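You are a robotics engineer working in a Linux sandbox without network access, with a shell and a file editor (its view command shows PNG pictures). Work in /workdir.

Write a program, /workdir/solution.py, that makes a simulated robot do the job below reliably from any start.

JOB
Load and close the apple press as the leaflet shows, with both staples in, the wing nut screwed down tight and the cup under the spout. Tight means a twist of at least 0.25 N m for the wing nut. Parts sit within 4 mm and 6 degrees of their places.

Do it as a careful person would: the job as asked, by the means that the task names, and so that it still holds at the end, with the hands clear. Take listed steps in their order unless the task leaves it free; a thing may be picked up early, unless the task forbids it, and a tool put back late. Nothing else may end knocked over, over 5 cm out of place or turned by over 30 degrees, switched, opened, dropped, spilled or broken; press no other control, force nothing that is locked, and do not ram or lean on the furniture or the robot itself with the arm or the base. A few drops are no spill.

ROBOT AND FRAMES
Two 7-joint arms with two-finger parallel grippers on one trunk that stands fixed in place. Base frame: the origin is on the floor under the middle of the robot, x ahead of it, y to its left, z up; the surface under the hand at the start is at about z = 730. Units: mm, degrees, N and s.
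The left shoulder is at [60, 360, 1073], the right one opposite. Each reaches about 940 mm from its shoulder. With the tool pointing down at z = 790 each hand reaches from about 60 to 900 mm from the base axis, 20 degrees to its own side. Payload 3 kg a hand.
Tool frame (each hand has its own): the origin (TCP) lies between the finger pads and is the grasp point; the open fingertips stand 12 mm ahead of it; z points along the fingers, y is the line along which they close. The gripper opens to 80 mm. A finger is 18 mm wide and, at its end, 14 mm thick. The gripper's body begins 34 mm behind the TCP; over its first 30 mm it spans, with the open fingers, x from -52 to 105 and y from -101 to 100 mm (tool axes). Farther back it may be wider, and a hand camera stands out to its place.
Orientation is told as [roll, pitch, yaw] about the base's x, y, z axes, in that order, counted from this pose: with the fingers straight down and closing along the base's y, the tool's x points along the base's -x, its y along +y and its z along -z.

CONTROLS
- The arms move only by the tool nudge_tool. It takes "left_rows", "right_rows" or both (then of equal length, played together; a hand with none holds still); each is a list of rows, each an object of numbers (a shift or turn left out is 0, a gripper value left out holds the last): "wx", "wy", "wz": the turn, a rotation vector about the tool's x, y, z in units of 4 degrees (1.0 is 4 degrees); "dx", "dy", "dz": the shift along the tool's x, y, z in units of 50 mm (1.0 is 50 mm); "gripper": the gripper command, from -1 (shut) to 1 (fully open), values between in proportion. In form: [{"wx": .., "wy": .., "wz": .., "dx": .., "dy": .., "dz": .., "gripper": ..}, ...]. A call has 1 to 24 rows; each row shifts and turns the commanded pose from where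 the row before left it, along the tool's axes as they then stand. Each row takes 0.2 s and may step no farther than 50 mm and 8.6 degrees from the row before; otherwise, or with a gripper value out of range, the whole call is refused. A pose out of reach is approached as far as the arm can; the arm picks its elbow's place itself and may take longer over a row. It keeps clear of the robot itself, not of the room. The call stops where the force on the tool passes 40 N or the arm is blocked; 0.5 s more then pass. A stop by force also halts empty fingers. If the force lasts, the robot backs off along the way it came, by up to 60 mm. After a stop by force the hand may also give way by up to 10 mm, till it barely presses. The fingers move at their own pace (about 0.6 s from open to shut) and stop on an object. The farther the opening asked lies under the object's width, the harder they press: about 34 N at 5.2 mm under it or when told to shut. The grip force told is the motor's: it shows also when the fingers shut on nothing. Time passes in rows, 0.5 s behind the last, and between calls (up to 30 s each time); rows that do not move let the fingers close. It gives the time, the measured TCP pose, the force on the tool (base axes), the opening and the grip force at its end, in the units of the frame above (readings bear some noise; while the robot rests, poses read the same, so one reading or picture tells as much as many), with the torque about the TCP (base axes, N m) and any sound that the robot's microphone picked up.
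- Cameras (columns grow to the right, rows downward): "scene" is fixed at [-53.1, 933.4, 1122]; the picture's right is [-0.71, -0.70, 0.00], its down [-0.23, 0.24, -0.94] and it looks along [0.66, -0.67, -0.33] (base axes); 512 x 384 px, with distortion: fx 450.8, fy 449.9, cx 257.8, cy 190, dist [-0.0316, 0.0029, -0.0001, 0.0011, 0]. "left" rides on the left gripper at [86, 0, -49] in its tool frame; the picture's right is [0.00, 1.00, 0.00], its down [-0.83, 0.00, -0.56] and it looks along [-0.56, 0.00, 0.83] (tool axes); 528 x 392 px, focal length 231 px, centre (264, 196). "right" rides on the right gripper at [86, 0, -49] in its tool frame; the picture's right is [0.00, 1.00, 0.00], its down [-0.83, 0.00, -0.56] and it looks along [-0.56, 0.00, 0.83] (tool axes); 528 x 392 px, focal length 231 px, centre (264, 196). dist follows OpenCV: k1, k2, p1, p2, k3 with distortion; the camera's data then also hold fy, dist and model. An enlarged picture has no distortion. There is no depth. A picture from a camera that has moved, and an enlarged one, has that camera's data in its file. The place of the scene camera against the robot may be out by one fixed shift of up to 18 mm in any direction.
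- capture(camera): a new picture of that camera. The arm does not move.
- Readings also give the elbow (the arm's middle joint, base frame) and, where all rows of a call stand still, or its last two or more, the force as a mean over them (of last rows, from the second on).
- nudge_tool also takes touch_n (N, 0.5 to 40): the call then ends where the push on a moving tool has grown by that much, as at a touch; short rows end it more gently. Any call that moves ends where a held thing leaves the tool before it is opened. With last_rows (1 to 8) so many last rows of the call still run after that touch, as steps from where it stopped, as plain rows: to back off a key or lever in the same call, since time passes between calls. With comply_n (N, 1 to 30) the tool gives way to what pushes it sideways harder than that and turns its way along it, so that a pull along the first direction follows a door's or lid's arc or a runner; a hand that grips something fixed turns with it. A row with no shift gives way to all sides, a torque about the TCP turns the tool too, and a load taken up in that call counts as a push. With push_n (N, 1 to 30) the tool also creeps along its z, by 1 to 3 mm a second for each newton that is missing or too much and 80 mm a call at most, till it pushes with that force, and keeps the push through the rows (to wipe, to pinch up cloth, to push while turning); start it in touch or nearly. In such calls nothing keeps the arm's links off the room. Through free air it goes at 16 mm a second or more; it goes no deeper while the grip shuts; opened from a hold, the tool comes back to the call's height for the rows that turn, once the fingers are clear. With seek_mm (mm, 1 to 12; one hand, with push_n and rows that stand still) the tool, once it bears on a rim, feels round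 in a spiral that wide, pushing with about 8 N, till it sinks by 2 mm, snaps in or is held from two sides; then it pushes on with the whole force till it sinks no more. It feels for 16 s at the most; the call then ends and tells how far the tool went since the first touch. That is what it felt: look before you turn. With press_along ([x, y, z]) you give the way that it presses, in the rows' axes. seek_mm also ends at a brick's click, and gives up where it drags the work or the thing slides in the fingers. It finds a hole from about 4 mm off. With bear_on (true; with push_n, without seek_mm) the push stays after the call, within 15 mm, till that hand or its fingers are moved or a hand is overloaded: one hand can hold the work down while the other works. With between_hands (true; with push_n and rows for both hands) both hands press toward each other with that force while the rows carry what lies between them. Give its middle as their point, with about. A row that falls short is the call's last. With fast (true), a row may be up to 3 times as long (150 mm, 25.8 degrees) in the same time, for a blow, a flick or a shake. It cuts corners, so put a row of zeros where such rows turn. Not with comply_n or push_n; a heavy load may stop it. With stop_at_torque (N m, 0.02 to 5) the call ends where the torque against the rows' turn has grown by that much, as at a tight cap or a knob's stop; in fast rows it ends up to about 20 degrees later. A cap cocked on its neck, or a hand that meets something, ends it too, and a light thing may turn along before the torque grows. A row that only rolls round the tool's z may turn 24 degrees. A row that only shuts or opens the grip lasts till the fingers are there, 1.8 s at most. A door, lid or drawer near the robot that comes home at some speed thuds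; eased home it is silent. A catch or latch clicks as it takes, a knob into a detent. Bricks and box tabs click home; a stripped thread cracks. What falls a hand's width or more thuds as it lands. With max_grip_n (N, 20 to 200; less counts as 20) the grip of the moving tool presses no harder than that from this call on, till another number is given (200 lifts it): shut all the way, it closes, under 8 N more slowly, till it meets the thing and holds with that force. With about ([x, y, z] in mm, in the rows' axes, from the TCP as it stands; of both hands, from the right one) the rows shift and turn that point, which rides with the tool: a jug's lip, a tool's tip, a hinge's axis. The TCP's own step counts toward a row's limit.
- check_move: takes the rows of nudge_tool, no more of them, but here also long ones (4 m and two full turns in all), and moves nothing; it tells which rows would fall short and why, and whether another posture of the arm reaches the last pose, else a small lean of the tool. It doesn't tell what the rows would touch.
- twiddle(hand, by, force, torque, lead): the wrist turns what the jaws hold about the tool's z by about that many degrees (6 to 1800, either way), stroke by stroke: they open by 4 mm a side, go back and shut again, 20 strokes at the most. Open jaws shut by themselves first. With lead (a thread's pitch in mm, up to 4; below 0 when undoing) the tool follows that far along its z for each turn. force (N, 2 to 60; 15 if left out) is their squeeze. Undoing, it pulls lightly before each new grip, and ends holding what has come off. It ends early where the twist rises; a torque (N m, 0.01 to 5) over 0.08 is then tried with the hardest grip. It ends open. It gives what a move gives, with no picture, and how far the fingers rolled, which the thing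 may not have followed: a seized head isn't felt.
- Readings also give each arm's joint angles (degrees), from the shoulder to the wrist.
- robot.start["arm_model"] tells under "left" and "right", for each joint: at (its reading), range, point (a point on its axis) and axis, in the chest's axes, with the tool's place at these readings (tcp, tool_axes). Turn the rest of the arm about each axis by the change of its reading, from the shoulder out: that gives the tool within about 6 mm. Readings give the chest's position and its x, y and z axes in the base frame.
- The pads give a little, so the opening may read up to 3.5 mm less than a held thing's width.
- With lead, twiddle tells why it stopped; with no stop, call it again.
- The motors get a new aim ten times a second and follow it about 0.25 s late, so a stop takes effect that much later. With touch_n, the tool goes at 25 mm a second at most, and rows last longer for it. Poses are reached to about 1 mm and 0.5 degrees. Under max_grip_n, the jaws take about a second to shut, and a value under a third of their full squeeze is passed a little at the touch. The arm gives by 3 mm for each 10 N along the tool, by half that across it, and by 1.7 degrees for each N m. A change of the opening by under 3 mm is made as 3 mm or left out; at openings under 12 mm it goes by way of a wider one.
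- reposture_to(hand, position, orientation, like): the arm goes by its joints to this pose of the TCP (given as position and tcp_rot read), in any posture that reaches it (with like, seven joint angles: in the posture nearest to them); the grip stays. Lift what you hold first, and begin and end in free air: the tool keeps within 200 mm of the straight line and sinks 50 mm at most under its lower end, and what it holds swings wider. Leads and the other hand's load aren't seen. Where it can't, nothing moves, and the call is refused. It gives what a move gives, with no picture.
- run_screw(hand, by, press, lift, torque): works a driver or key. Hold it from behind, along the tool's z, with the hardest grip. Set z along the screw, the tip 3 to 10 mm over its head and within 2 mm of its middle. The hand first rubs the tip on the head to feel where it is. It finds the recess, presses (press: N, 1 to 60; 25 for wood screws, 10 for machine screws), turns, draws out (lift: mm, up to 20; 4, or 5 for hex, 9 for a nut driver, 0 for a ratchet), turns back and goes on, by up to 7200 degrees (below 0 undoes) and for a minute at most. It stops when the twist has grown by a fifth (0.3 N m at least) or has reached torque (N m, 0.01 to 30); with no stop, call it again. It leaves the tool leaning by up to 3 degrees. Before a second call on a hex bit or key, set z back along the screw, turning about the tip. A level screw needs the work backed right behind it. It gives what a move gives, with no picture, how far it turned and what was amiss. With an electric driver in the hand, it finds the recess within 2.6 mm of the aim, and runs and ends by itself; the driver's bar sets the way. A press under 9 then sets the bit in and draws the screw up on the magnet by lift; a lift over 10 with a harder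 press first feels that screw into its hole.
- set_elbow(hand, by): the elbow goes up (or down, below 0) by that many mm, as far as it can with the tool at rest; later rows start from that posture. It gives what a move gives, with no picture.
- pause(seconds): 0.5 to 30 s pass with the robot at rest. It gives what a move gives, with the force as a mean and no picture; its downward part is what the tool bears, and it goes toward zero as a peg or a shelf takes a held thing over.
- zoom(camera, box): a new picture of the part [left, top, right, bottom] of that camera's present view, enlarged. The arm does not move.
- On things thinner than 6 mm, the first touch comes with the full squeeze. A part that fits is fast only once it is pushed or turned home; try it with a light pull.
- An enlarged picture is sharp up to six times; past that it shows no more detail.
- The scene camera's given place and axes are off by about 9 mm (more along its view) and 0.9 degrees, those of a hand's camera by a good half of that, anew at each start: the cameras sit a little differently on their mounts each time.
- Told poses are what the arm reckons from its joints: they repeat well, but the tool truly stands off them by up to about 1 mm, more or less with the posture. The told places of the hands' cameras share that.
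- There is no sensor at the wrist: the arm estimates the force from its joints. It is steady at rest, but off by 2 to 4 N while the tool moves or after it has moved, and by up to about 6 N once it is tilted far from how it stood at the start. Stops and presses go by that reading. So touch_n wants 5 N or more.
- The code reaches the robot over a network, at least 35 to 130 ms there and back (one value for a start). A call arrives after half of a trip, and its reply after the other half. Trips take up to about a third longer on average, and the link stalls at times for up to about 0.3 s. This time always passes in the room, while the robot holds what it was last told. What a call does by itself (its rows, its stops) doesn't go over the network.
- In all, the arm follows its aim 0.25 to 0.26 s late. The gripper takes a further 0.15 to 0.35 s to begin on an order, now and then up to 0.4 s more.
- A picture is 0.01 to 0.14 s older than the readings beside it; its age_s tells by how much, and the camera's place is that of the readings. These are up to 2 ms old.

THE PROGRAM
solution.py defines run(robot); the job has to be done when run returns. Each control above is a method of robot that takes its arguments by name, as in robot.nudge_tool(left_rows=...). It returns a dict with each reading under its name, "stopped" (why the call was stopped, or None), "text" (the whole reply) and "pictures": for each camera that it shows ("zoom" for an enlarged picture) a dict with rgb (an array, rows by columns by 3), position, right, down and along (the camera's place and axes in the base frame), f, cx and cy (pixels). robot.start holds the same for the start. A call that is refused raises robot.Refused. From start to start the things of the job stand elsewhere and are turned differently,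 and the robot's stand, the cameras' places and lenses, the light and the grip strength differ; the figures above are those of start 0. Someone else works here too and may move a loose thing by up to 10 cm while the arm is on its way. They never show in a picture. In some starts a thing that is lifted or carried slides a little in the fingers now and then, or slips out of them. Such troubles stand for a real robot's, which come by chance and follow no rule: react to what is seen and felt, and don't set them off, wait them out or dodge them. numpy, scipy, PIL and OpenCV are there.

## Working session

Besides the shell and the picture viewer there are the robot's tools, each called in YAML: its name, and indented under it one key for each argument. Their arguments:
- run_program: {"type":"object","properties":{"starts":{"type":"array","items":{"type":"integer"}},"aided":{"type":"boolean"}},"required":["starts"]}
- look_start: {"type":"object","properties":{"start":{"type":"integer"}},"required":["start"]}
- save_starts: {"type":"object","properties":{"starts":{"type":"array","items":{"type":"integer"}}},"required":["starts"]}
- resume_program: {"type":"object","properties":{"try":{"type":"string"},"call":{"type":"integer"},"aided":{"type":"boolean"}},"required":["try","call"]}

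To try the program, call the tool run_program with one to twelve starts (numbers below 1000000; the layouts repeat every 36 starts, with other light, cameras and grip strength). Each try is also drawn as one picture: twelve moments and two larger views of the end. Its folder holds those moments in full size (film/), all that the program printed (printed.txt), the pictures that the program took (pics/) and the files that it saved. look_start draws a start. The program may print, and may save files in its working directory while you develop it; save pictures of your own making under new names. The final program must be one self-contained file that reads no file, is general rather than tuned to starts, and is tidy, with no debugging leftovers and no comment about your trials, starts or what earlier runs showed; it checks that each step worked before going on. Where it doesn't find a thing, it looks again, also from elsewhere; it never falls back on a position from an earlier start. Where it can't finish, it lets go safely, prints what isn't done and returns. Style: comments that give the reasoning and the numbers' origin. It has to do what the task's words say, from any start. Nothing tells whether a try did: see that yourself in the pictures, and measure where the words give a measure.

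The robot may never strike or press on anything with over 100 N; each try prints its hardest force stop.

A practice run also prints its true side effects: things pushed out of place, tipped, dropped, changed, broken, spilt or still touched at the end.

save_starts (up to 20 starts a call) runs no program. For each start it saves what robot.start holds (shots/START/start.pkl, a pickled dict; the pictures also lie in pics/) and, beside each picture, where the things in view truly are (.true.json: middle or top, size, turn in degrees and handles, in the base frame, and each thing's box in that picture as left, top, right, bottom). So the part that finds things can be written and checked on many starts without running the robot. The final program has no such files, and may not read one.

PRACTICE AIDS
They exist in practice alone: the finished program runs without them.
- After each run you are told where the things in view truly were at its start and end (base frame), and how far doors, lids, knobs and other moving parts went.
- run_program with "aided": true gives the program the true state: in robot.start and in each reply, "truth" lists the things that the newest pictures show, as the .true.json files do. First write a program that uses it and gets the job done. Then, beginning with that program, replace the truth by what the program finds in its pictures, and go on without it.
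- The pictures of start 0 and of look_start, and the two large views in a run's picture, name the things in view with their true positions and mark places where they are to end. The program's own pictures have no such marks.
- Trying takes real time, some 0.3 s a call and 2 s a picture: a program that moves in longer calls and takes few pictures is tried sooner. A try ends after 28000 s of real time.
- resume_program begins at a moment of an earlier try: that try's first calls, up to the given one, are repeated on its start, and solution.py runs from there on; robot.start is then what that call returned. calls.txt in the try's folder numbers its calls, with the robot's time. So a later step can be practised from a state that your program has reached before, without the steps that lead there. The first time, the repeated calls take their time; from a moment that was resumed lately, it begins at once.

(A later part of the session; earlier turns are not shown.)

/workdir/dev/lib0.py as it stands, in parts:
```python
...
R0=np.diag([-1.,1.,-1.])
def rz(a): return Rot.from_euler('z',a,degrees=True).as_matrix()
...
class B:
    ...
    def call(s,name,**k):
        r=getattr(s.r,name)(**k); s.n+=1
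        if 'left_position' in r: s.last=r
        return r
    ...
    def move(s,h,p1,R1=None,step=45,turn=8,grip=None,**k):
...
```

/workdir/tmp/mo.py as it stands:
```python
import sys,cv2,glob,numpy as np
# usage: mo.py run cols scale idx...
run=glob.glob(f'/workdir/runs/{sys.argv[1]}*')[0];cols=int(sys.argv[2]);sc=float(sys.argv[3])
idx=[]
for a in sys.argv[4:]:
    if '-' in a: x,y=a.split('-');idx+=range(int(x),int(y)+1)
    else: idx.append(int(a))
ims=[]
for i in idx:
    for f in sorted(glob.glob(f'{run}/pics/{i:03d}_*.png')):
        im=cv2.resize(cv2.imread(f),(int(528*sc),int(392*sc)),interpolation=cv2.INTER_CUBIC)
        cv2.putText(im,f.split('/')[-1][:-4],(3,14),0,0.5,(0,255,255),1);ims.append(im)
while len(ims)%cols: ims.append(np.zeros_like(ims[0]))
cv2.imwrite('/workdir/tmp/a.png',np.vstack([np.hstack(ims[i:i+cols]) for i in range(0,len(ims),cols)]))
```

View /workdir/tmp/a.png

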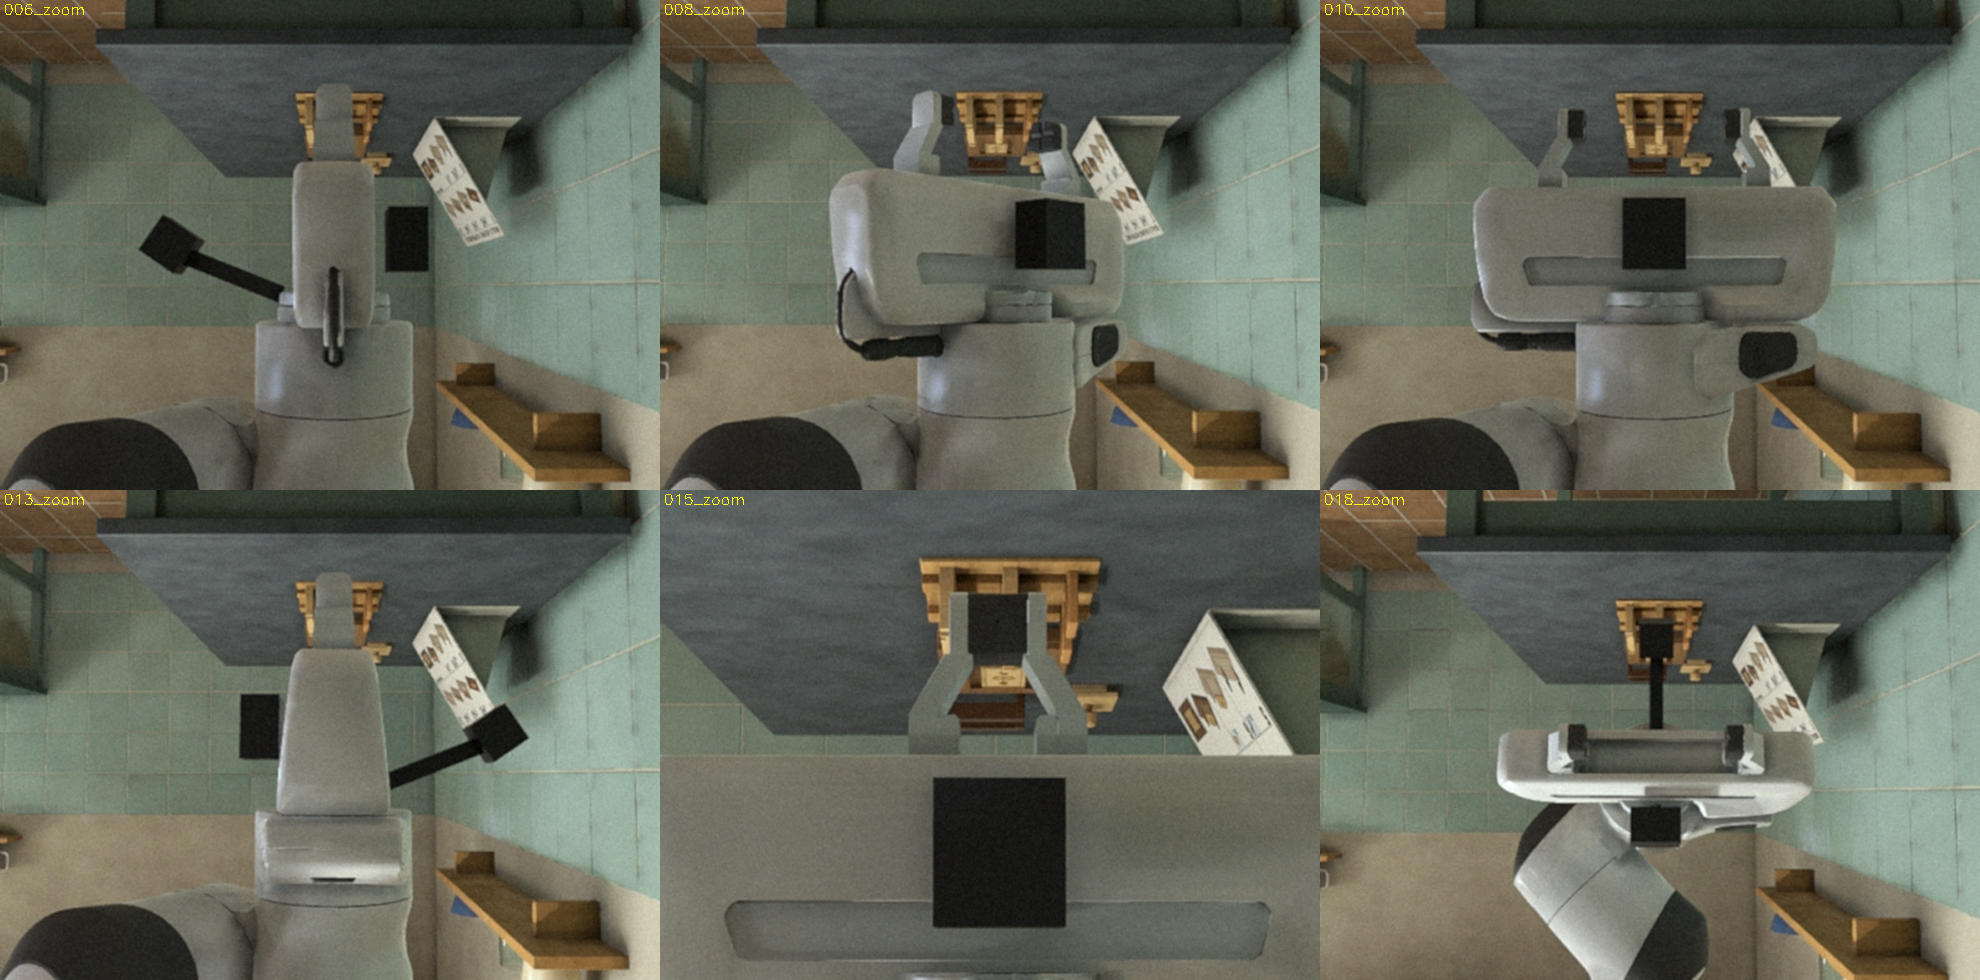

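```bash
cd /workdir
cat > dev/geo.py <<'E'
import numpy as np, cv2
from scipy.spatial import ConvexHull
from scipy.spatial.transform import Rotation as Rot
def rot(v): return Rot.from_rotvec(v,degrees=True).as_matrix()
def frame(p=(0,0,0),R=np.eye(3)):
    T=np.eye(4);T[:3,:3]=R;T[:3,3]=p;return T
def planar(x,y,z,yaw): return frame((x,y,z),rot([0,0,yaw]))
def apply(T,P): return np.asarray(P)@T[:3,:3].T+T[:3,3]
inv=np.linalg.inv
class Solid:
    def __init__(s,V,stuff=None):
        h=ConvexHull(V); s.V=np.asarray(V,float)[h.vertices]; s.stuff=stuff
        eq=h.equations
        s.planes=eq[np.unique(np.round(eq,4),axis=0,return_index=True)[1]]
        E=[]
        for i,(tri,nb) in enumerate(zip(h.simplices,h.neighbors)):
            for k,j in enumerate(nb):
                if j>i and eq[i,:3]@eq[j,:3]<0.99999:
                    a,b=np.delete(tri,k); E.append([h.points[a],h.points[b],eq[i,:3],eq[j,:3]])
        s.E=np.array(E)
        s.mid=s.V.mean(0); s.rad=np.linalg.norm(s.V-s.mid,axis=1).max()
def box(x0,x1,y0,y1,z0,z1): return np.array([[x,y,z] for x in (x0,x1) for y in (y0,y1) for z in (z0,z1)],float)
def circle(r,z,x=0,y=0,n=40):
    a=np.arange(n)*2*np.pi/n
    return np.c_[x+r*np.cos(a),y+r*np.sin(a),np.full(n,float(z))]
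def lathe(prof,x=0,y=0,n=40): return np.vstack([circle(r,z,x,y,n) for r,z in prof])
def dee(r,y0,z,n=17):
    a=np.linspace(np.arcsin(y0/r),np.pi-np.arcsin(y0/r),n)
    return np.c_[r*np.cos(a),r*np.sin(a),np.full(n,float(z))]
class Model:
    def __init__(s,solids,marks=()):
        s.solids=solids
        E=[x.E for x in solids]
        for m in marks:
            up=np.tile([0,0,1.],(len(m),1))
            E.append(np.stack([m,np.roll(m,1,0),up,up*[0,0,0]],1))
        s.E=np.vstack(E)
        s.own=np.concatenate([np.full(len(e),i) for i,e in enumerate(E)])
    def hides(s,eye,P,slack=0.4):
        out=np.zeros(len(P),bool); D=P-eye; L=np.linalg.norm(D,axis=1); U=D/L[:,None]
        for so in s.solids:
            m=so.mid-eye
            k=np.nonzero(~out&(m@m-(U@m)**2<so.rad**2))[0]
            if not len(k): continue
            n=so.planes[:,:3]; d=n@eye+so.planes[:,3]+0.15; q=U[k]@n.T
            with np.errstate(divide='ignore',invalid='ignore'): t=-d/q
            t0=np.where(q<0,t,0).max(1); t1=np.minimum(np.where(q>0,t,1e9).min(1),L[k]-slack)
            out[k]=t0<t1
        return out
    def outline(s,eye,gap):
        A,B,n1,n2=s.E.transpose(1,0,2)
        f1=((eye-A)*n1).sum(1)>0; f2=((eye-A)*n2).sum(1)>0
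        use=np.nonzero((f1!=f2)|(f1&f2&((n1*n2).sum(1)<0.7)))[0]
        L=np.linalg.norm(B-A,axis=1)[use]
        ends=np.cumsum(L); at=np.arange(gap/2,ends[-1],gap); k=np.searchsorted(ends,at)
        e=use[k]; D=(B-A)[e]/L[k,None]; P=B[e]-D*(ends[k]-at)[:,None]
        ok=~s.hides(eye,P)
        return P[ok],D[ok],e[ok]
class View:
    def __init__(s,pic,hand):
        s.hand=hand; s.rgb=pic['rgb']; s.f=pic['f']; s.c=np.array([pic['cx'],pic['cy']])-0.5
        s.told=frame(pic['position'],Rot.from_matrix(np.array([pic['right'],pic['down'],pic['along']]).T).as_matrix())
        l=np.log(cv2.GaussianBlur(s.rgb.astype(np.float32),(0,0),0.8)+12)
        s.feat=np.dstack([l.mean(2),1.5*(l[...,0]-l[...,1]),1.5*(l[...,1]-l[...,2])])
    def pose(s,he): return s.told@frame(he[:3],rot(he[3:6]))
    def project(s,P,he):
        Q=apply(inv(s.pose(he)),P); return Q[:,:2]/Q[:,2:]*s.f+s.c
def sample(img,uv):
    uv=uv.astype(np.float32); sh=uv.shape[:-1]; uv=uv.reshape(sh[0],-1,2)
    return cv2.remap(img,uv[...,0],uv[...,1],cv2.INTER_LINEAR,borderMode=cv2.BORDER_REPLICATE).reshape(sh+img.shape[2:])
def find_edges(v,uv,tan,reach):
    nor=tan[:,::-1]*[1,-1]; k=int(reach)+3; s=np.arange(-k,k+1.)
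    g=uv[:,None,None]+s[None,:,None,None]*nor[:,None,None]+np.array([-2,0,2.])[None,None,:,None]*tan[:,None,None]
    pr=sample(v.feat,g).mean(2)
    G=np.linalg.norm(pr[:,2:]-pr[:,:-2],axis=2)
    a,b,c=G[:,:-2],G[:,1:-1],G[:,2:]; s=s[2:-2]
    sc=np.where((b>=a)&(b>c),np.sqrt(b)*np.exp(-0.5*(s/(0.7*reach))**2),0)
    j=sc.argmax(1); i=np.arange(len(j)); a,b,c=a[i,j],b[i,j],c[i,j]
    off=s[j]+np.clip(0.5*(a-c)/np.minimum(a-2*b+c,-1e-6),-.5,.5)
    w=np.clip((b-0.04)/0.12,0,1)*(sc[i,j]>0)
    return uv+off[:,None]*nor,nor,w
E
cat > dev/meas.py <<'E'
import sys,glob,json,pickle; sys.path.insert(0,'/workdir/dev')
from geo import *
def load(run,i,hand):
    f=glob.glob(f'/workdir/runs/{run}*/pics/{i:03d}_*.json')[0]
    p=json.load(open(f)); p['rgb']=cv2.imread(f[:-4]+'png')[...,::-1].copy(); return View(p,hand)
def mk(name,d):
    if name=='stand':
        return Model([Solid(box(-110,190,-110,110,0,d['tb'])),Solid(lathe([(d['Rr'],d['zr']),(d['Rr'],d['zb'])],n=48)),
            Solid(lathe([(d['rs'],d['zr']),(d['rs'],d['zs']-2),(d['rs']-2,d['zs'])],n=24)),
            Solid(box(100,d['xs'],-d['ws'],d['ws'],d['zs0'],d['zs1']))],
            [circle(d['r1'],d['tb']+.3,d['xr']),circle(d['r2'],d['tb']+.3,d['xr']),circle(d['Ri'],d['zr']+.3,n=48)])
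    if name=='basket':
        so=[Solid(apply(planar(0,0,0,90+k*d['pitch']),box(d['ri'],d['ro'],-d['w'],d['w'],0,d['hb']))) for k in range(-5,6)]
        so+=[Solid(box(d['l0'],d['l1'],d['ly0'],d['ly1'],d['lz0'],d['lz1'])*[s,1,1]) for s in (1,-1)]
        return Model(so,[circle(d['hr'],d['lz1']+.2,s*d['hx'],d['hy'],16) for s in (1,-1)])
    if name=='holder':
        so=[Solid(box(-d['ha'],d['ha'],-d['hl'],d['hl'],0,d['hh'])),Solid(box(-d['fa'],d['fa'],-d['fl'],d['fl'],0,d['fh']))]
        for y in (-31,31):
            so+=[Solid(box(-4,4,y-16,y+16,d['hh'],d['sb'])),Solid(box(-d['tt'],d['tt'],y-d['tw'],y+d['tw'],d['sb'],d['st']))]
        return Model(so)
    if name=='cup':
        return Model([Solid(lathe([(d['c0'],0),(d['c1'],44)]))],[circle(d['c2'],44.2)])
    if name=='board':
        return Model([Solid(np.vstack([dee(d['br'],d['by'],0),dee(d['br'],d['by'],d['bt'])])),Solid(box(-d['kx'],d['kx'],d['k0'],d['k1'],d['bt'],28))])
    if name=='plate':
        return Model([Solid(lathe([(44,0),(44,d['pt'])])),Solid(lathe([(d['ph'],d['pt']),(d['ph'],20)]))],[circle(d['pi'],20.2)])
    if name=='nut':
        X=lambda P,z:P[:,[2,0,1]]+[0,0,z]
        return Model([Solid(lathe([(18,0),(18,30)]))]+[Solid(X(lathe([(r,s*a),(r,s*b)],n=20),d['nz'])) for s in(1,-1) for r,a,b in [(d['nr'],17,d['nk']),(d['nR'],d['nk'],58)]],[circle(d['ni'],30.2)])
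    if name=='bag':
        return Model([Solid(np.vstack([dee(d['gr']-d['gi%d'%k],d['gy']+d['gf%d'%k],z,25) for k,z in enumerate([0,6,20,54,66,71,74])]))])
def draw(v,items,he,scale=2):
    im=cv2.resize(v.rgb,None,fx=scale,fy=scale,interpolation=cv2.INTER_CUBIC)[...,::-1].copy()
    im=(255*(im/255.)**0.7).astype(np.uint8)
    for m,T in items:
        P,D,e=m.outline(apply(inv(T),v.pose(he)[:3,3]),1.5)
        for u in v.project(apply(T,P),he): cv2.circle(im,tuple(int(x) for x in np.round(((u+.5)*scale-.5)*4)),3,(0,255,0),-1,cv2.LINE_AA,2)
    return im
def fit(obs,d,free,pri,reaches):
    # obs: (view,name); d: dict with dims, poses name_x.., hand-eye
    def he(d,h): return np.array([d[h+str(i)] for i in range(6)])
    def pose(d,n): return planar(d[n+'_x'],d[n+'_y'],d['z'],d[n+'_a'])
    d0=dict(d)
    for reach in reaches:
        names={n for v,n in obs}; M={n:mk(n,d) for n in names}; S=[]
        for v,n in obs:
            T=pose(d,n);h=he(d,v.hand);eye=apply(inv(T),v.pose(h)[:3,3]); dist=np.linalg.norm(eye)
            P,D,e=M[n].outline(eye,5*dist/v.f)
            uv=v.project(apply(T,P),h); t=v.project(apply(T,P+.1*D),h)-uv; t/=np.linalg.norm(t,axis=1)[:,None]
            ok=((uv>6)&(uv<[522,386])).all(1); P,D,e,uv,t=P[ok],D[ok],e[ok],uv[ok],t[ok]
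            q,nor,w=find_edges(v,uv,t,max(2,reach*v.f/dist))
            # keep every sample as a mix of its edge's two ends, so that it follows a change of size
            A,B=M[n].E[e,0],M[n].E[e,1]; lam=np.linalg.norm(P-A,axis=1)/np.linalg.norm(B-A,axis=1)
            S.append((v,n,A,B,lam,q,nor,w,dist/v.f))
        from scipy.spatial import cKDTree
        def res(dd,key=None):
            out=[];cache={}
            for v,n,A,B,lam,q,nor,w,mm in S:
                if key is not None and '_' not in key and not key.startswith(('left','right')) and key!='z':
                    if n not in cache:
                        V=mk(n,dd).E[:,:2].reshape(-1,3); cache[n]=(V,cKDTree(V))
                    V,tr=cache[n]; A=V[tr.query(A)[1]];B=V[tr.query(B)[1]]
                P=A+lam[:,None]*(B-A)
                out.append(((v.project(apply(pose(dd,n),P),he(dd,v.hand))-q)*nor).sum(1)*mm)
            return np.concatenate(out)
        r=res(d); J=np.array([(res({**d,k:d[k]+.01},k)-r)/.01 for k in free]).T; w0=np.concatenate([s[7] for s in S])
        x=np.zeros(len(free)); pw=np.array([1/pri.get(k,5)**2 for k in free]); off=np.array([d[k]-d0[k] for k in free])
        for _ in range(8):
            w=w0/(1+((r+J@x)/(reach/3))**2)**2
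            x=-np.linalg.solve(J.T@(J*w[:,None])+np.diag(pw),J.T@(w*r)+pw*off)
        for k,dx in zip(free,x): d[k]+=dx
    print('median res',np.median(np.abs(r+J@x)[w0>.5]))
    return d,he,pose
D=dict(tb=12,Rr=103,Ri=100,zr=78,zb=62,rs=8,zs=248,xs=130,ws=12,zs0=62,zs1=72,r1=28.5,r2=31,xr=147,
 pitch=16,ri=75,ro=83,w=8.6,hb=88,l0=84,l1=104,ly0=4,ly1=19,lz0=58,lz1=72,hr=4,hx=95,hy=11,
 ha=15,hl=55,hh=34,fa=24,fl=57,fh=5,sb=40,tt=3,tw=12,st=64,c0=22,c1=26,c2=23.5,br=73.5,by=2,bt=12,kx=20,k0=32,k1=48,pt=6,ph=18,pi=9,nz=20,nr=6,nR=8,nk=45,ni=8,
 gr=72,gy=15,z=730)
for k,(a,b) in enumerate([(4,3),(1,1),(0,0),(0,0),(2,1),(5,3),(10,7)]): D['gi%d'%k]=a;D['gf%d'%k]=b
for h in ('left','right'):
    for i in range(6): D[h+str(i)]=0.
def setp(d,n,x,y,a,c=(0,0)):
    p=apply(planar(x,y,0,a),[-c[0],-c[1],0]); d[n+'_x'],d[n+'_y'],d[n+'_a']=p[0],p[1],a
E
cat > tmp/f1.py <<'E'
import sys; sys.path.insert(0,'/workdir/dev')
from meas import *
d=dict(D)
setp(d,'stand',405,205,171,(40,0));setp(d,'basket',594,468,-115,(0,44));setp(d,'holder',646,647.5,-96);setp(d,'cup',590,786,0);setp(d,'bag',792,487,94,(0,43.5))
obs=[(load('008',i,'left'),n) for n,I in [('stand',[5,7,9,12,14]),('basket',[18,20,23,25,28]),('holder',[30,35,37]),('cup',[49,51]),('bag',[39,42,44,46])] for i in I]
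HE=['left%d'%i for i in range(6)];pri={k:(3 if k[-1]<'3' else .4) for k in HE}
PO=lambda *n:[a+b for a in n for b in('_x','_y','_a')]
o2=[o for o in obs if o[1] in('stand','basket')]
d,he,pose=fit(o2,d,HE+['zr','zb','lz0','lz1'],pri,[8,6,5,4,3])
print({k:round(v,2) for k,v in d.items() if k in HE})
fr=HE+PO('stand','basket')+'tb Rr Ri zr zb rs zs xs ws zs0 zs1 r1 r2 xr pitch ri ro w l0 l1 ly0 ly1 lz0 lz1 hr hx hy hb'.split()
d,he,pose=fit(o2,d,fr,pri,[4,3,2,2,1.5,1.5,1,1])
print({k:round(float(v),2) for k,v in d.items() if k in fr})
pickle.dump((d,obs),open('/workdir/tmp/f1.pkl','wb'))
ims=[draw(v,[(mk(n,d),pose(d,n))],he(d,v.hand),1.85) for v,n in [obs[i] for i in (2,4,5,8)]]
cv2.imwrite('/workdir/tmp/a.png',np.vstack([np.hstack(ims[i:i+2]) for i in (0,2)]))
E
time python3 tmp/f1.py
```

```text
median res 0.8814041371578054
{'left0': np.float64(0.57), 'left1': np.float64(-1.07), 'left2': np.float64(6.59), 'left3': np.float64(0.47), 'left4': np.float64(-0.18), 'left5': np.float64(-0.09)}
median res 0.4579931873113504
{'tb': 14.91, 'Rr': 104.25, 'Ri': 101.14, 'zr': 72.76, 'zb': 58.19, 'rs': 7.4, 'zs': 250.54, 'xs': 129.78, 'ws': 11.44, 'zs0': 69.67, 'zs1': 69.92, 'r1': 27.7, 'r2': 32.09, 'xr': 146.6, 'pitch': 16.15, 'ri': 75.95, 'ro': 83.66, 'w': 8.83, 'hb': 87.49, 'l0': 84.05, 'l1': 104.4, 'ly0': 4.26, 'ly1': 19.7, 'lz0': 58.44, 'lz1': 72.95, 'hr': 3.15, 'hx': 95.62, 'hy': 11.8, 'left0': 0.68, 'left1': -3.42, 'left2': 2.96, 'left3': -0.14, 'left4': -0.26, 'left5': 0.22, 'stand_x': 445.86, 'stand_y': 198.0, 'stand_a': 171.44, 'basket_x': 555.61, 'basket_y': 487.1, 'basket_a': -115.65}
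real	0m7.918s
user	0m7.777s
sys	0m0.464s
```

View /workdir/tmp/a.png

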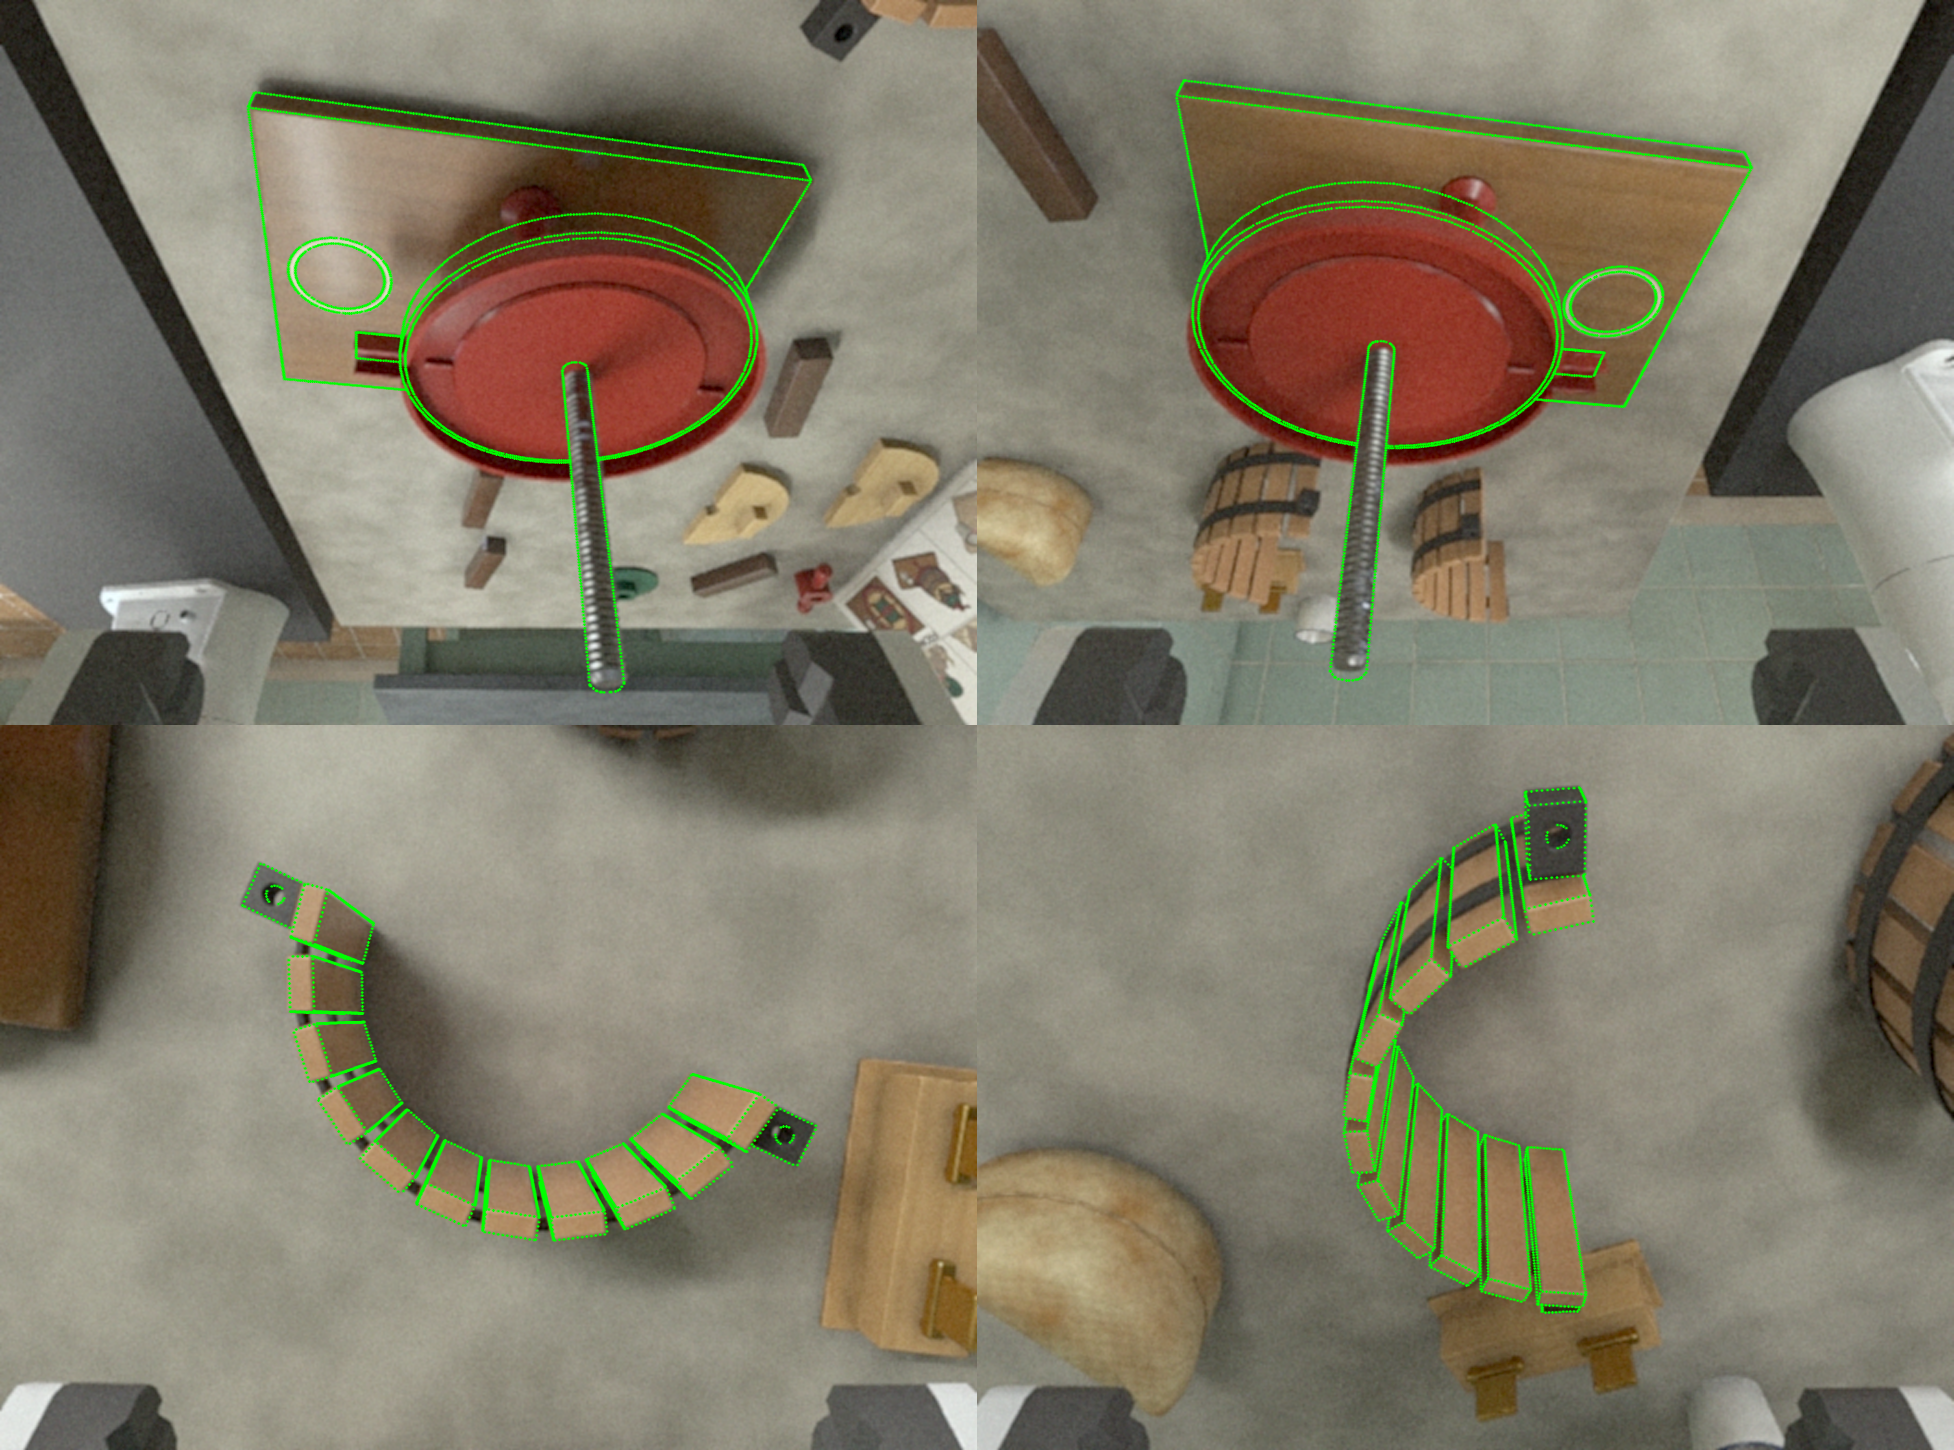

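```bash
cd /workdir; python3 - <<'E'
s=open('dev/meas.py').read()
s=s.replace("Solid(lathe([(d['Rr'],d['zr']),(d['Rr'],d['zb'])],n=48)),","Solid(lathe([(d['Rr'],d['zf']),(d['Rr'],d['zb'])],n=48)),Solid(lathe([(d['Rd'],d['zf']),(d['Rd'],d['zd'])],n=48)),")
s=s.replace("circle(d['Ri'],d['zr']+.3,n=48)]","circle(d['Ri'],d['zr'],n=48),circle(d['Rr'],d['zr']+.01,n=48)]").replace("(d['rs'],d['zr']),","(d['rs'],d['zd']),")
s=s.replace("tb=12,Rr=103,Ri=100,zr=78,zb=62","tb=14,Rr=104,Ri=100,zr=92,zb=72,zf=78,zd=82,Rd=73").replace("zs0=62,zs1=72","zs0=74,zs1=86")
open('dev/meas.py','w').write(s)
s=open('tmp/f1.py').read()
s=s.replace("d,he,pose=fit(o2,d,HE+['zr','zb','lz0','lz1'],pri,[8,6,5,4,3])","d.update(left0=.7,left1=-3.4,left2=3,left3=-.14,left4=-.26,left5=.2,stand_x=445.8,stand_y=198,stand_a=171.4,basket_x=555.6,basket_y=487.1,basket_a=-115.6)\nd,he,pose=fit(o2,d,['zr','zb','zd','Rd','zs0','zs1'],pri,[6,5,4,3,3])").replace("'tb Rr","'zd Rd tb Rr")
s=s.replace("print({k:round(v,2) for k,v in d.items() if k in HE})\n","")
s=s[:s.index("pickle.dump")]+'''
for n,fr in [('holder','ha hl hh fa fl fh sb tt tw'),('cup','c0 c1 c2'),('bag',' '.join('gi%d gf%d'%(k,k) for k in range(7)))]:
    fr=PO(n)+fr.split()
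    d,he,pose=fit([o for o in obs if o[1]==n],d,fr,{k:1.5 for k in fr} if n=='bag' else pri,[5,4,3,2,2,1.5,1.5,1,1])
    print({k:round(float(v),2) for k,v in d.items() if k in fr})
pickle.dump((d,obs),open('/workdir/tmp/f1.pkl','wb'))
ims=[draw(v,[(mk(n,d),pose(d,n))],he(d,v.hand),1.25) for v,n in [obs[i] for i in (2,4,10,11,13,15,16,17,18)]]
cv2.imwrite('/workdir/tmp/a.png',np.vstack([np.hstack(ims[i:i+3]) for i in (0,3,6)]))
'''
open('tmp/f1.py','w').write(s)
E
python3 tmp/f1.py
```

```text
median res 0.8220598293494035
median res 0.4799558133452747
{'tb': 14.85, 'Rr': 103.7, 'Ri': 99.8, 'zr': 89.38, 'zb': 71.84, 'zd': 79.4, 'Rd': 72.64, 'rs': 7.4, 'zs': 248.55, 'xs': 129.91, 'ws': 11.81, 'zs0': 69.97, 'zs1': 89.48, 'r1': 27.64, 'r2': 32.38, 'xr': 146.81, 'pitch': 16.16, 'ri': 75.93, 'ro': 83.67, 'w': 8.82, 'hb': 87.41, 'l0': 84.04, 'l1': 104.33, 'ly0': 4.22, 'ly1': 19.63, 'lz0': 58.01, 'lz1': 72.98, 'hr': 3.08, 'hx': 95.46, 'hy': 11.93, 'left0': 0.74, 'left1': -3.39, 'left2': 3.08, 'left3': -0.12, 'left4': -0.27, 'left5': 0.26, 'stand_x': 446.0, 'stand_y': 197.91, 'stand_a': 171.39, 'basket_x': 555.62, 'basket_y': 487.11, 'basket_a': -115.68}
median res 0.23389504793178706
{'ha': 17.97, 'hl': 55.25, 'hh': 33.82, 'fa': 27.79, 'fl': 57.34, 'fh': 3.33, 'sb': 41.15, 'tt': 2.47, 'tw': 12.6, 'holder_x': 646.55, 'holder_y': 647.4, 'holder_a': -96.76}
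median res 0.19663016723538324
{'c0': 23.42, 'c1': 27.13, 'c2': 24.27, 'cup_x': 590.75, 'cup_y': 786.82, 'cup_a': 0.85}
median res 0.23332937259413708
{'gi0': 2.91, 'gf0': 3.01, 'gi1': 0.49, 'gf1': 0.82, 'gi2': -0.01, 'gf2': -0.1, 'gi3': -0.09, 'gf3': 0.06, 'gi4': 0.67, 'gf4': 0.53, 'gi5': 4.98, 'gf5': 1.84, 'gi6': 10.13, 'gf6': 5.07, 'bag_x': 836.29, 'bag_y': 489.41, 'bag_a': 93.98}
```

View /workdir/tmp/a.png

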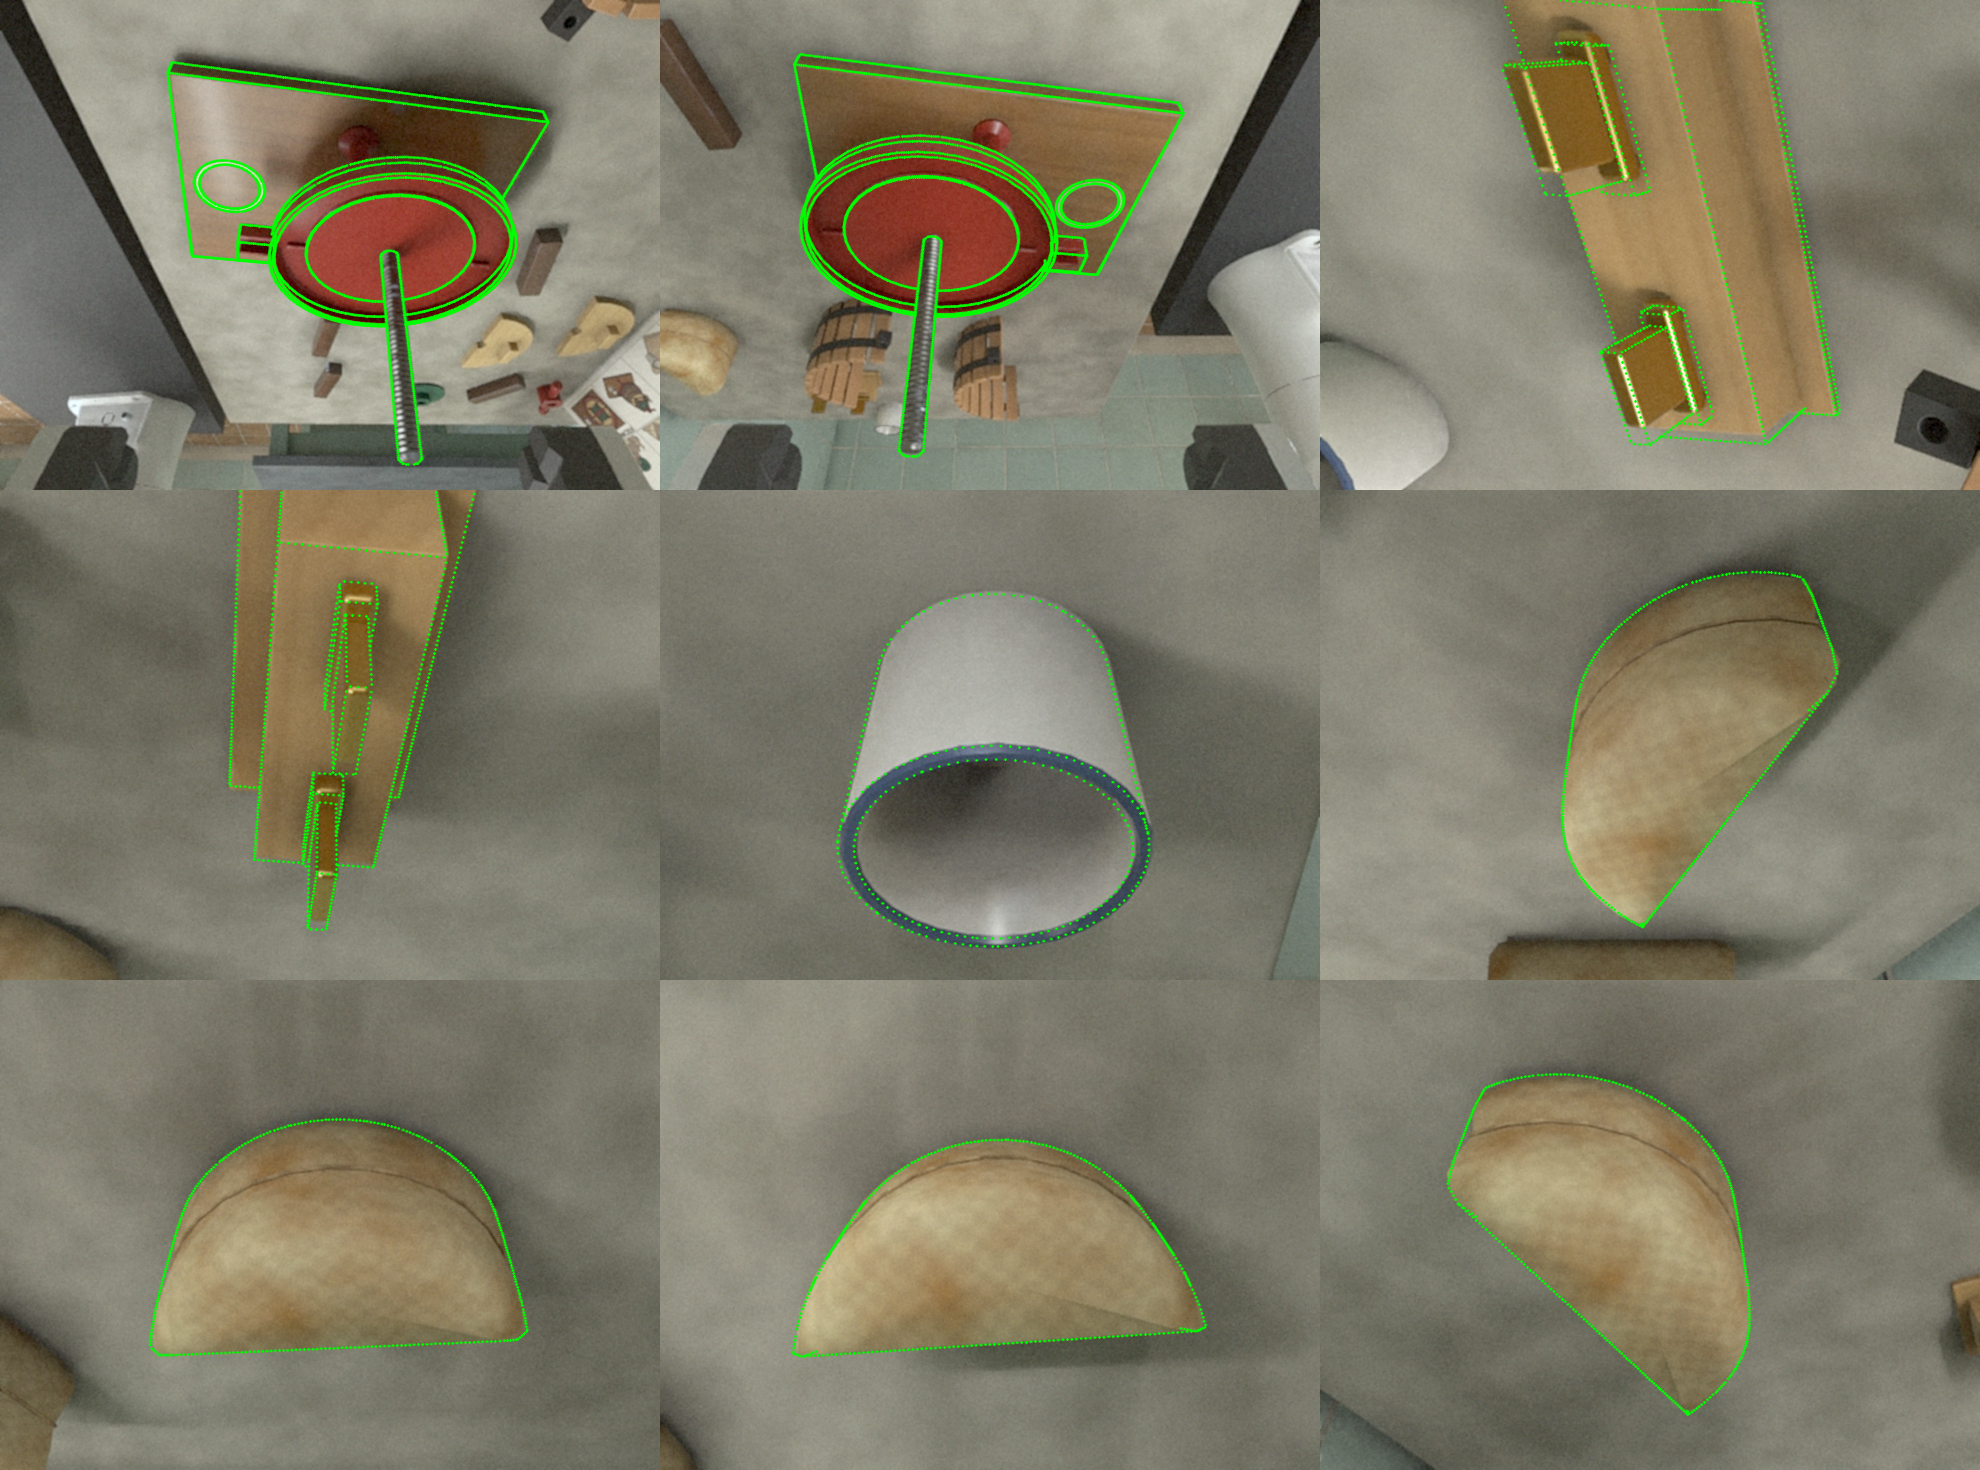

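```bash
cd /workdir; cat > tmp/f2.py <<'E'
import sys; sys.path.insert(0,'/workdir/dev')
from meas import *
d=dict(D)
setp(d,'board',643,-98,-99,(0,37.5));setp(d,'plate',551,-292,0);setp(d,'nut',769,-270,-82)
obs=[(load('008',i,'right'),n) for n,I in [('board',[53,56]),('plate',[58,60]),('nut',[63,65])] for i in I]
HE=['right%d'%i for i in range(6)];pri={k:(3 if k[-1]<'3' else .4) for k in HE}
PO=lambda *n:[a+b for a in n for b in('_x','_y','_a')]
d,he,pose=fit(obs,d,HE,pri,[8,8,6,5,4,3])
fr=HE+PO('board','plate','nut')+'bt kx k0 k1 pt ph pi nz nr nR nk ni br by'.split()
pri.update({k:.05 for k in PO('board','plate','nut')})
d,he,pose=fit(obs,d,fr,pri,[4,3,2,2,1.5,1.5,1,1,.7])
print({k:round(float(v),2) for k,v in d.items() if k in fr})
ims=[draw(v,[(mk(n,d),pose(d,n))],he(d,v.hand),1.1) for v,n in obs]
cv2.imwrite('/workdir/tmp/a.png',np.vstack([np.hstack(ims[i:i+3]) for i in (0,3)]))
E
python3 tmp/f2.py
```

```text
median res 0.4971985369853612
median res 0.17167356479571946
{'br': 73.14, 'by': 0.9, 'bt': 10.02, 'kx': 19.16, 'k0': 32.89, 'k1': 47.16, 'pt': 3.53, 'ph': 16.88, 'pi': 8.76, 'nz': 17.4, 'nr': 5.48, 'nR': 8.33, 'nk': 45.03, 'ni': 7.88, 'right0': 0.49, 'right1': -3.94, 'right2': -0.29, 'right3': 0.32, 'right4': 0.48, 'right5': -0.63, 'board_x': 605.96, 'board_y': -92.14, 'board_a': -99.0, 'plate_x': 551.01, 'plate_y': -292.0, 'plate_a': 0.0, 'nut_x': 769.0, 'nut_y': -270.0, 'nut_a': -82.01}
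```

View /workdir/tmp/a.png

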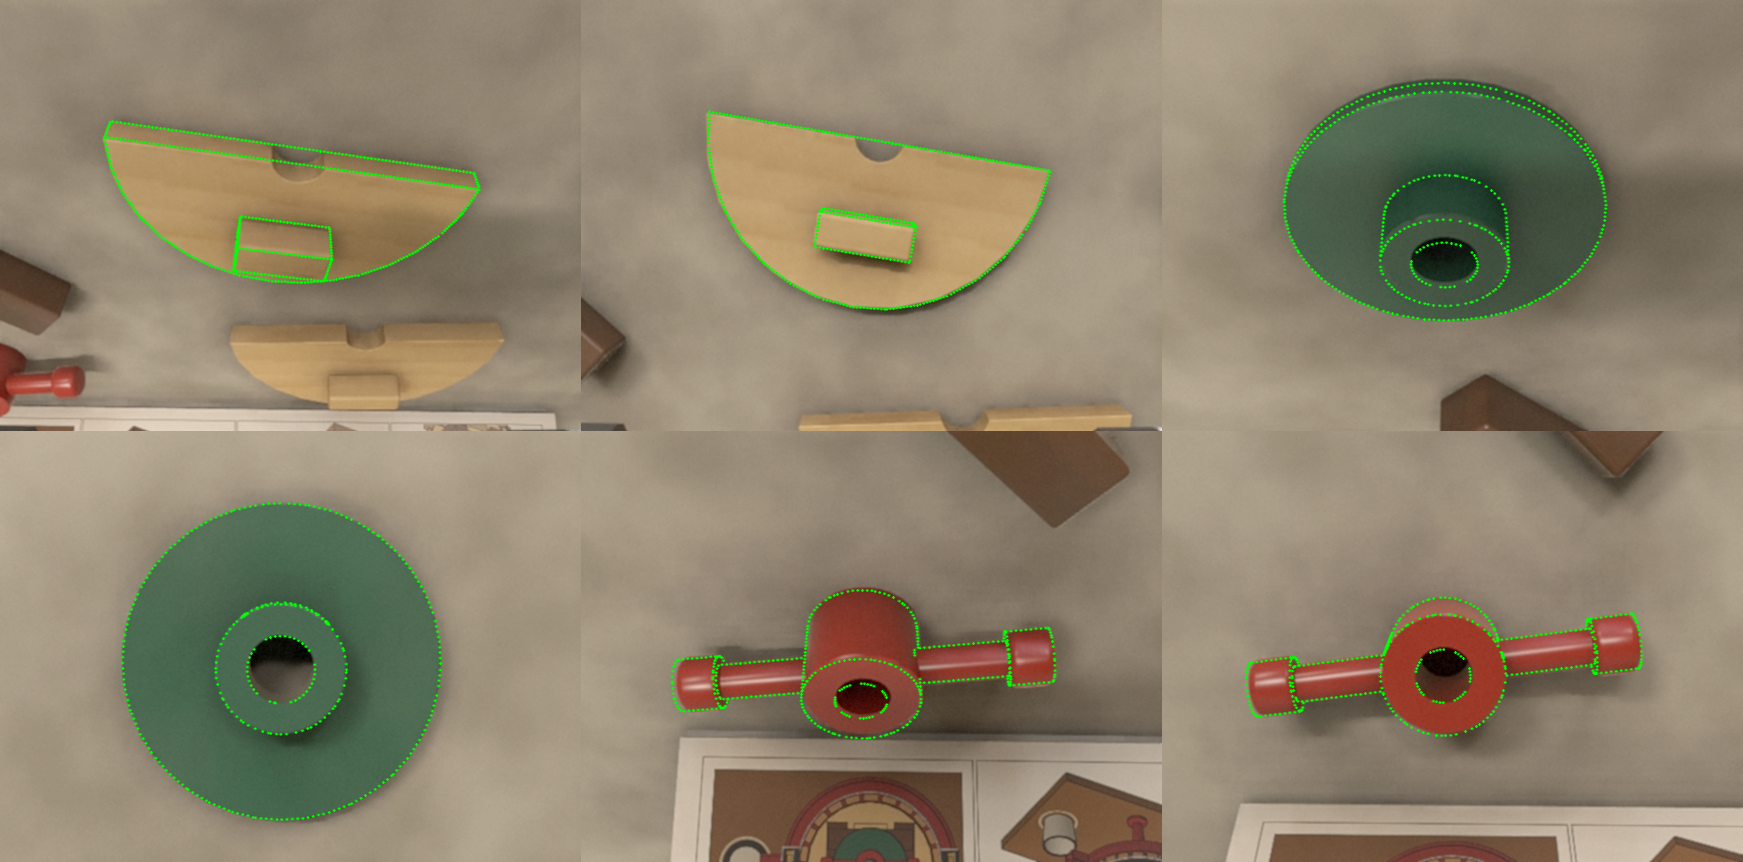

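```bash
cd /workdir
cat > dev/e1.py <<'E'
def run(robot):
    b=B(robot); t0=time.time()
    def P(r,h='left'): print(r['time_s'],r[h+'_position'],r[h+'_tcp_rot'],r[h+'_wrist_force'],r[h+'_wrist_torque'],r[h+'_grip_width'],r[h+'_grip_force'],r['stopped'])
    tgt=np.array([330.,700,900])
    r=b.call('reposture_to',hand='left',position=[330,700,1050],orientation=[0,0,-150],like=[-50,-10,0,130,0,60,-200]);P(r);print(r['left_joint angles'])
    P(b.move('left',tgt,R0@np.eye(3) if 0 else rz(-150)@R0))
    for i in range(2): P(b.call('nudge_tool',left_rows=[{}]))
    for i in range(3): P(b.move('left',tgt,rz(-150)@R0))
    for i in range(3): P(b.call('nudge_tool',left_rows=[{'dx':0.01}]))
    for g in (0,-0.5,-0.8,-1,-0.7): P(b.call('nudge_tool',left_rows=[{'gripper':g}]))
    r=b.call('check_move',left_rows=[{'dz':-2},{'wz':-30},{'dx':20}]);print({k:v for k,v in r.items() if k!='truth'})
    r=b.call('check_move',left_rows=[{'dz':-2},{'wz':10}]);print({k:v for k,v in r.items() if k!='truth'})
    P(b.move('left',[330,700,755]))
    r=b.move('left',[330,700,735],touch_n=6,step=2);P(r);print(r['text'][:300])
    P(b.call('pause',seconds=.5))
    P(b.move('left',[330,700,1000]))
    r=b.call('set_elbow',hand='left',by=-30);P(r);print(r['left_joint angles'])
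E
cat dev/lib0.py dev/e1.py > solution.py
```

```text
(no output)
```

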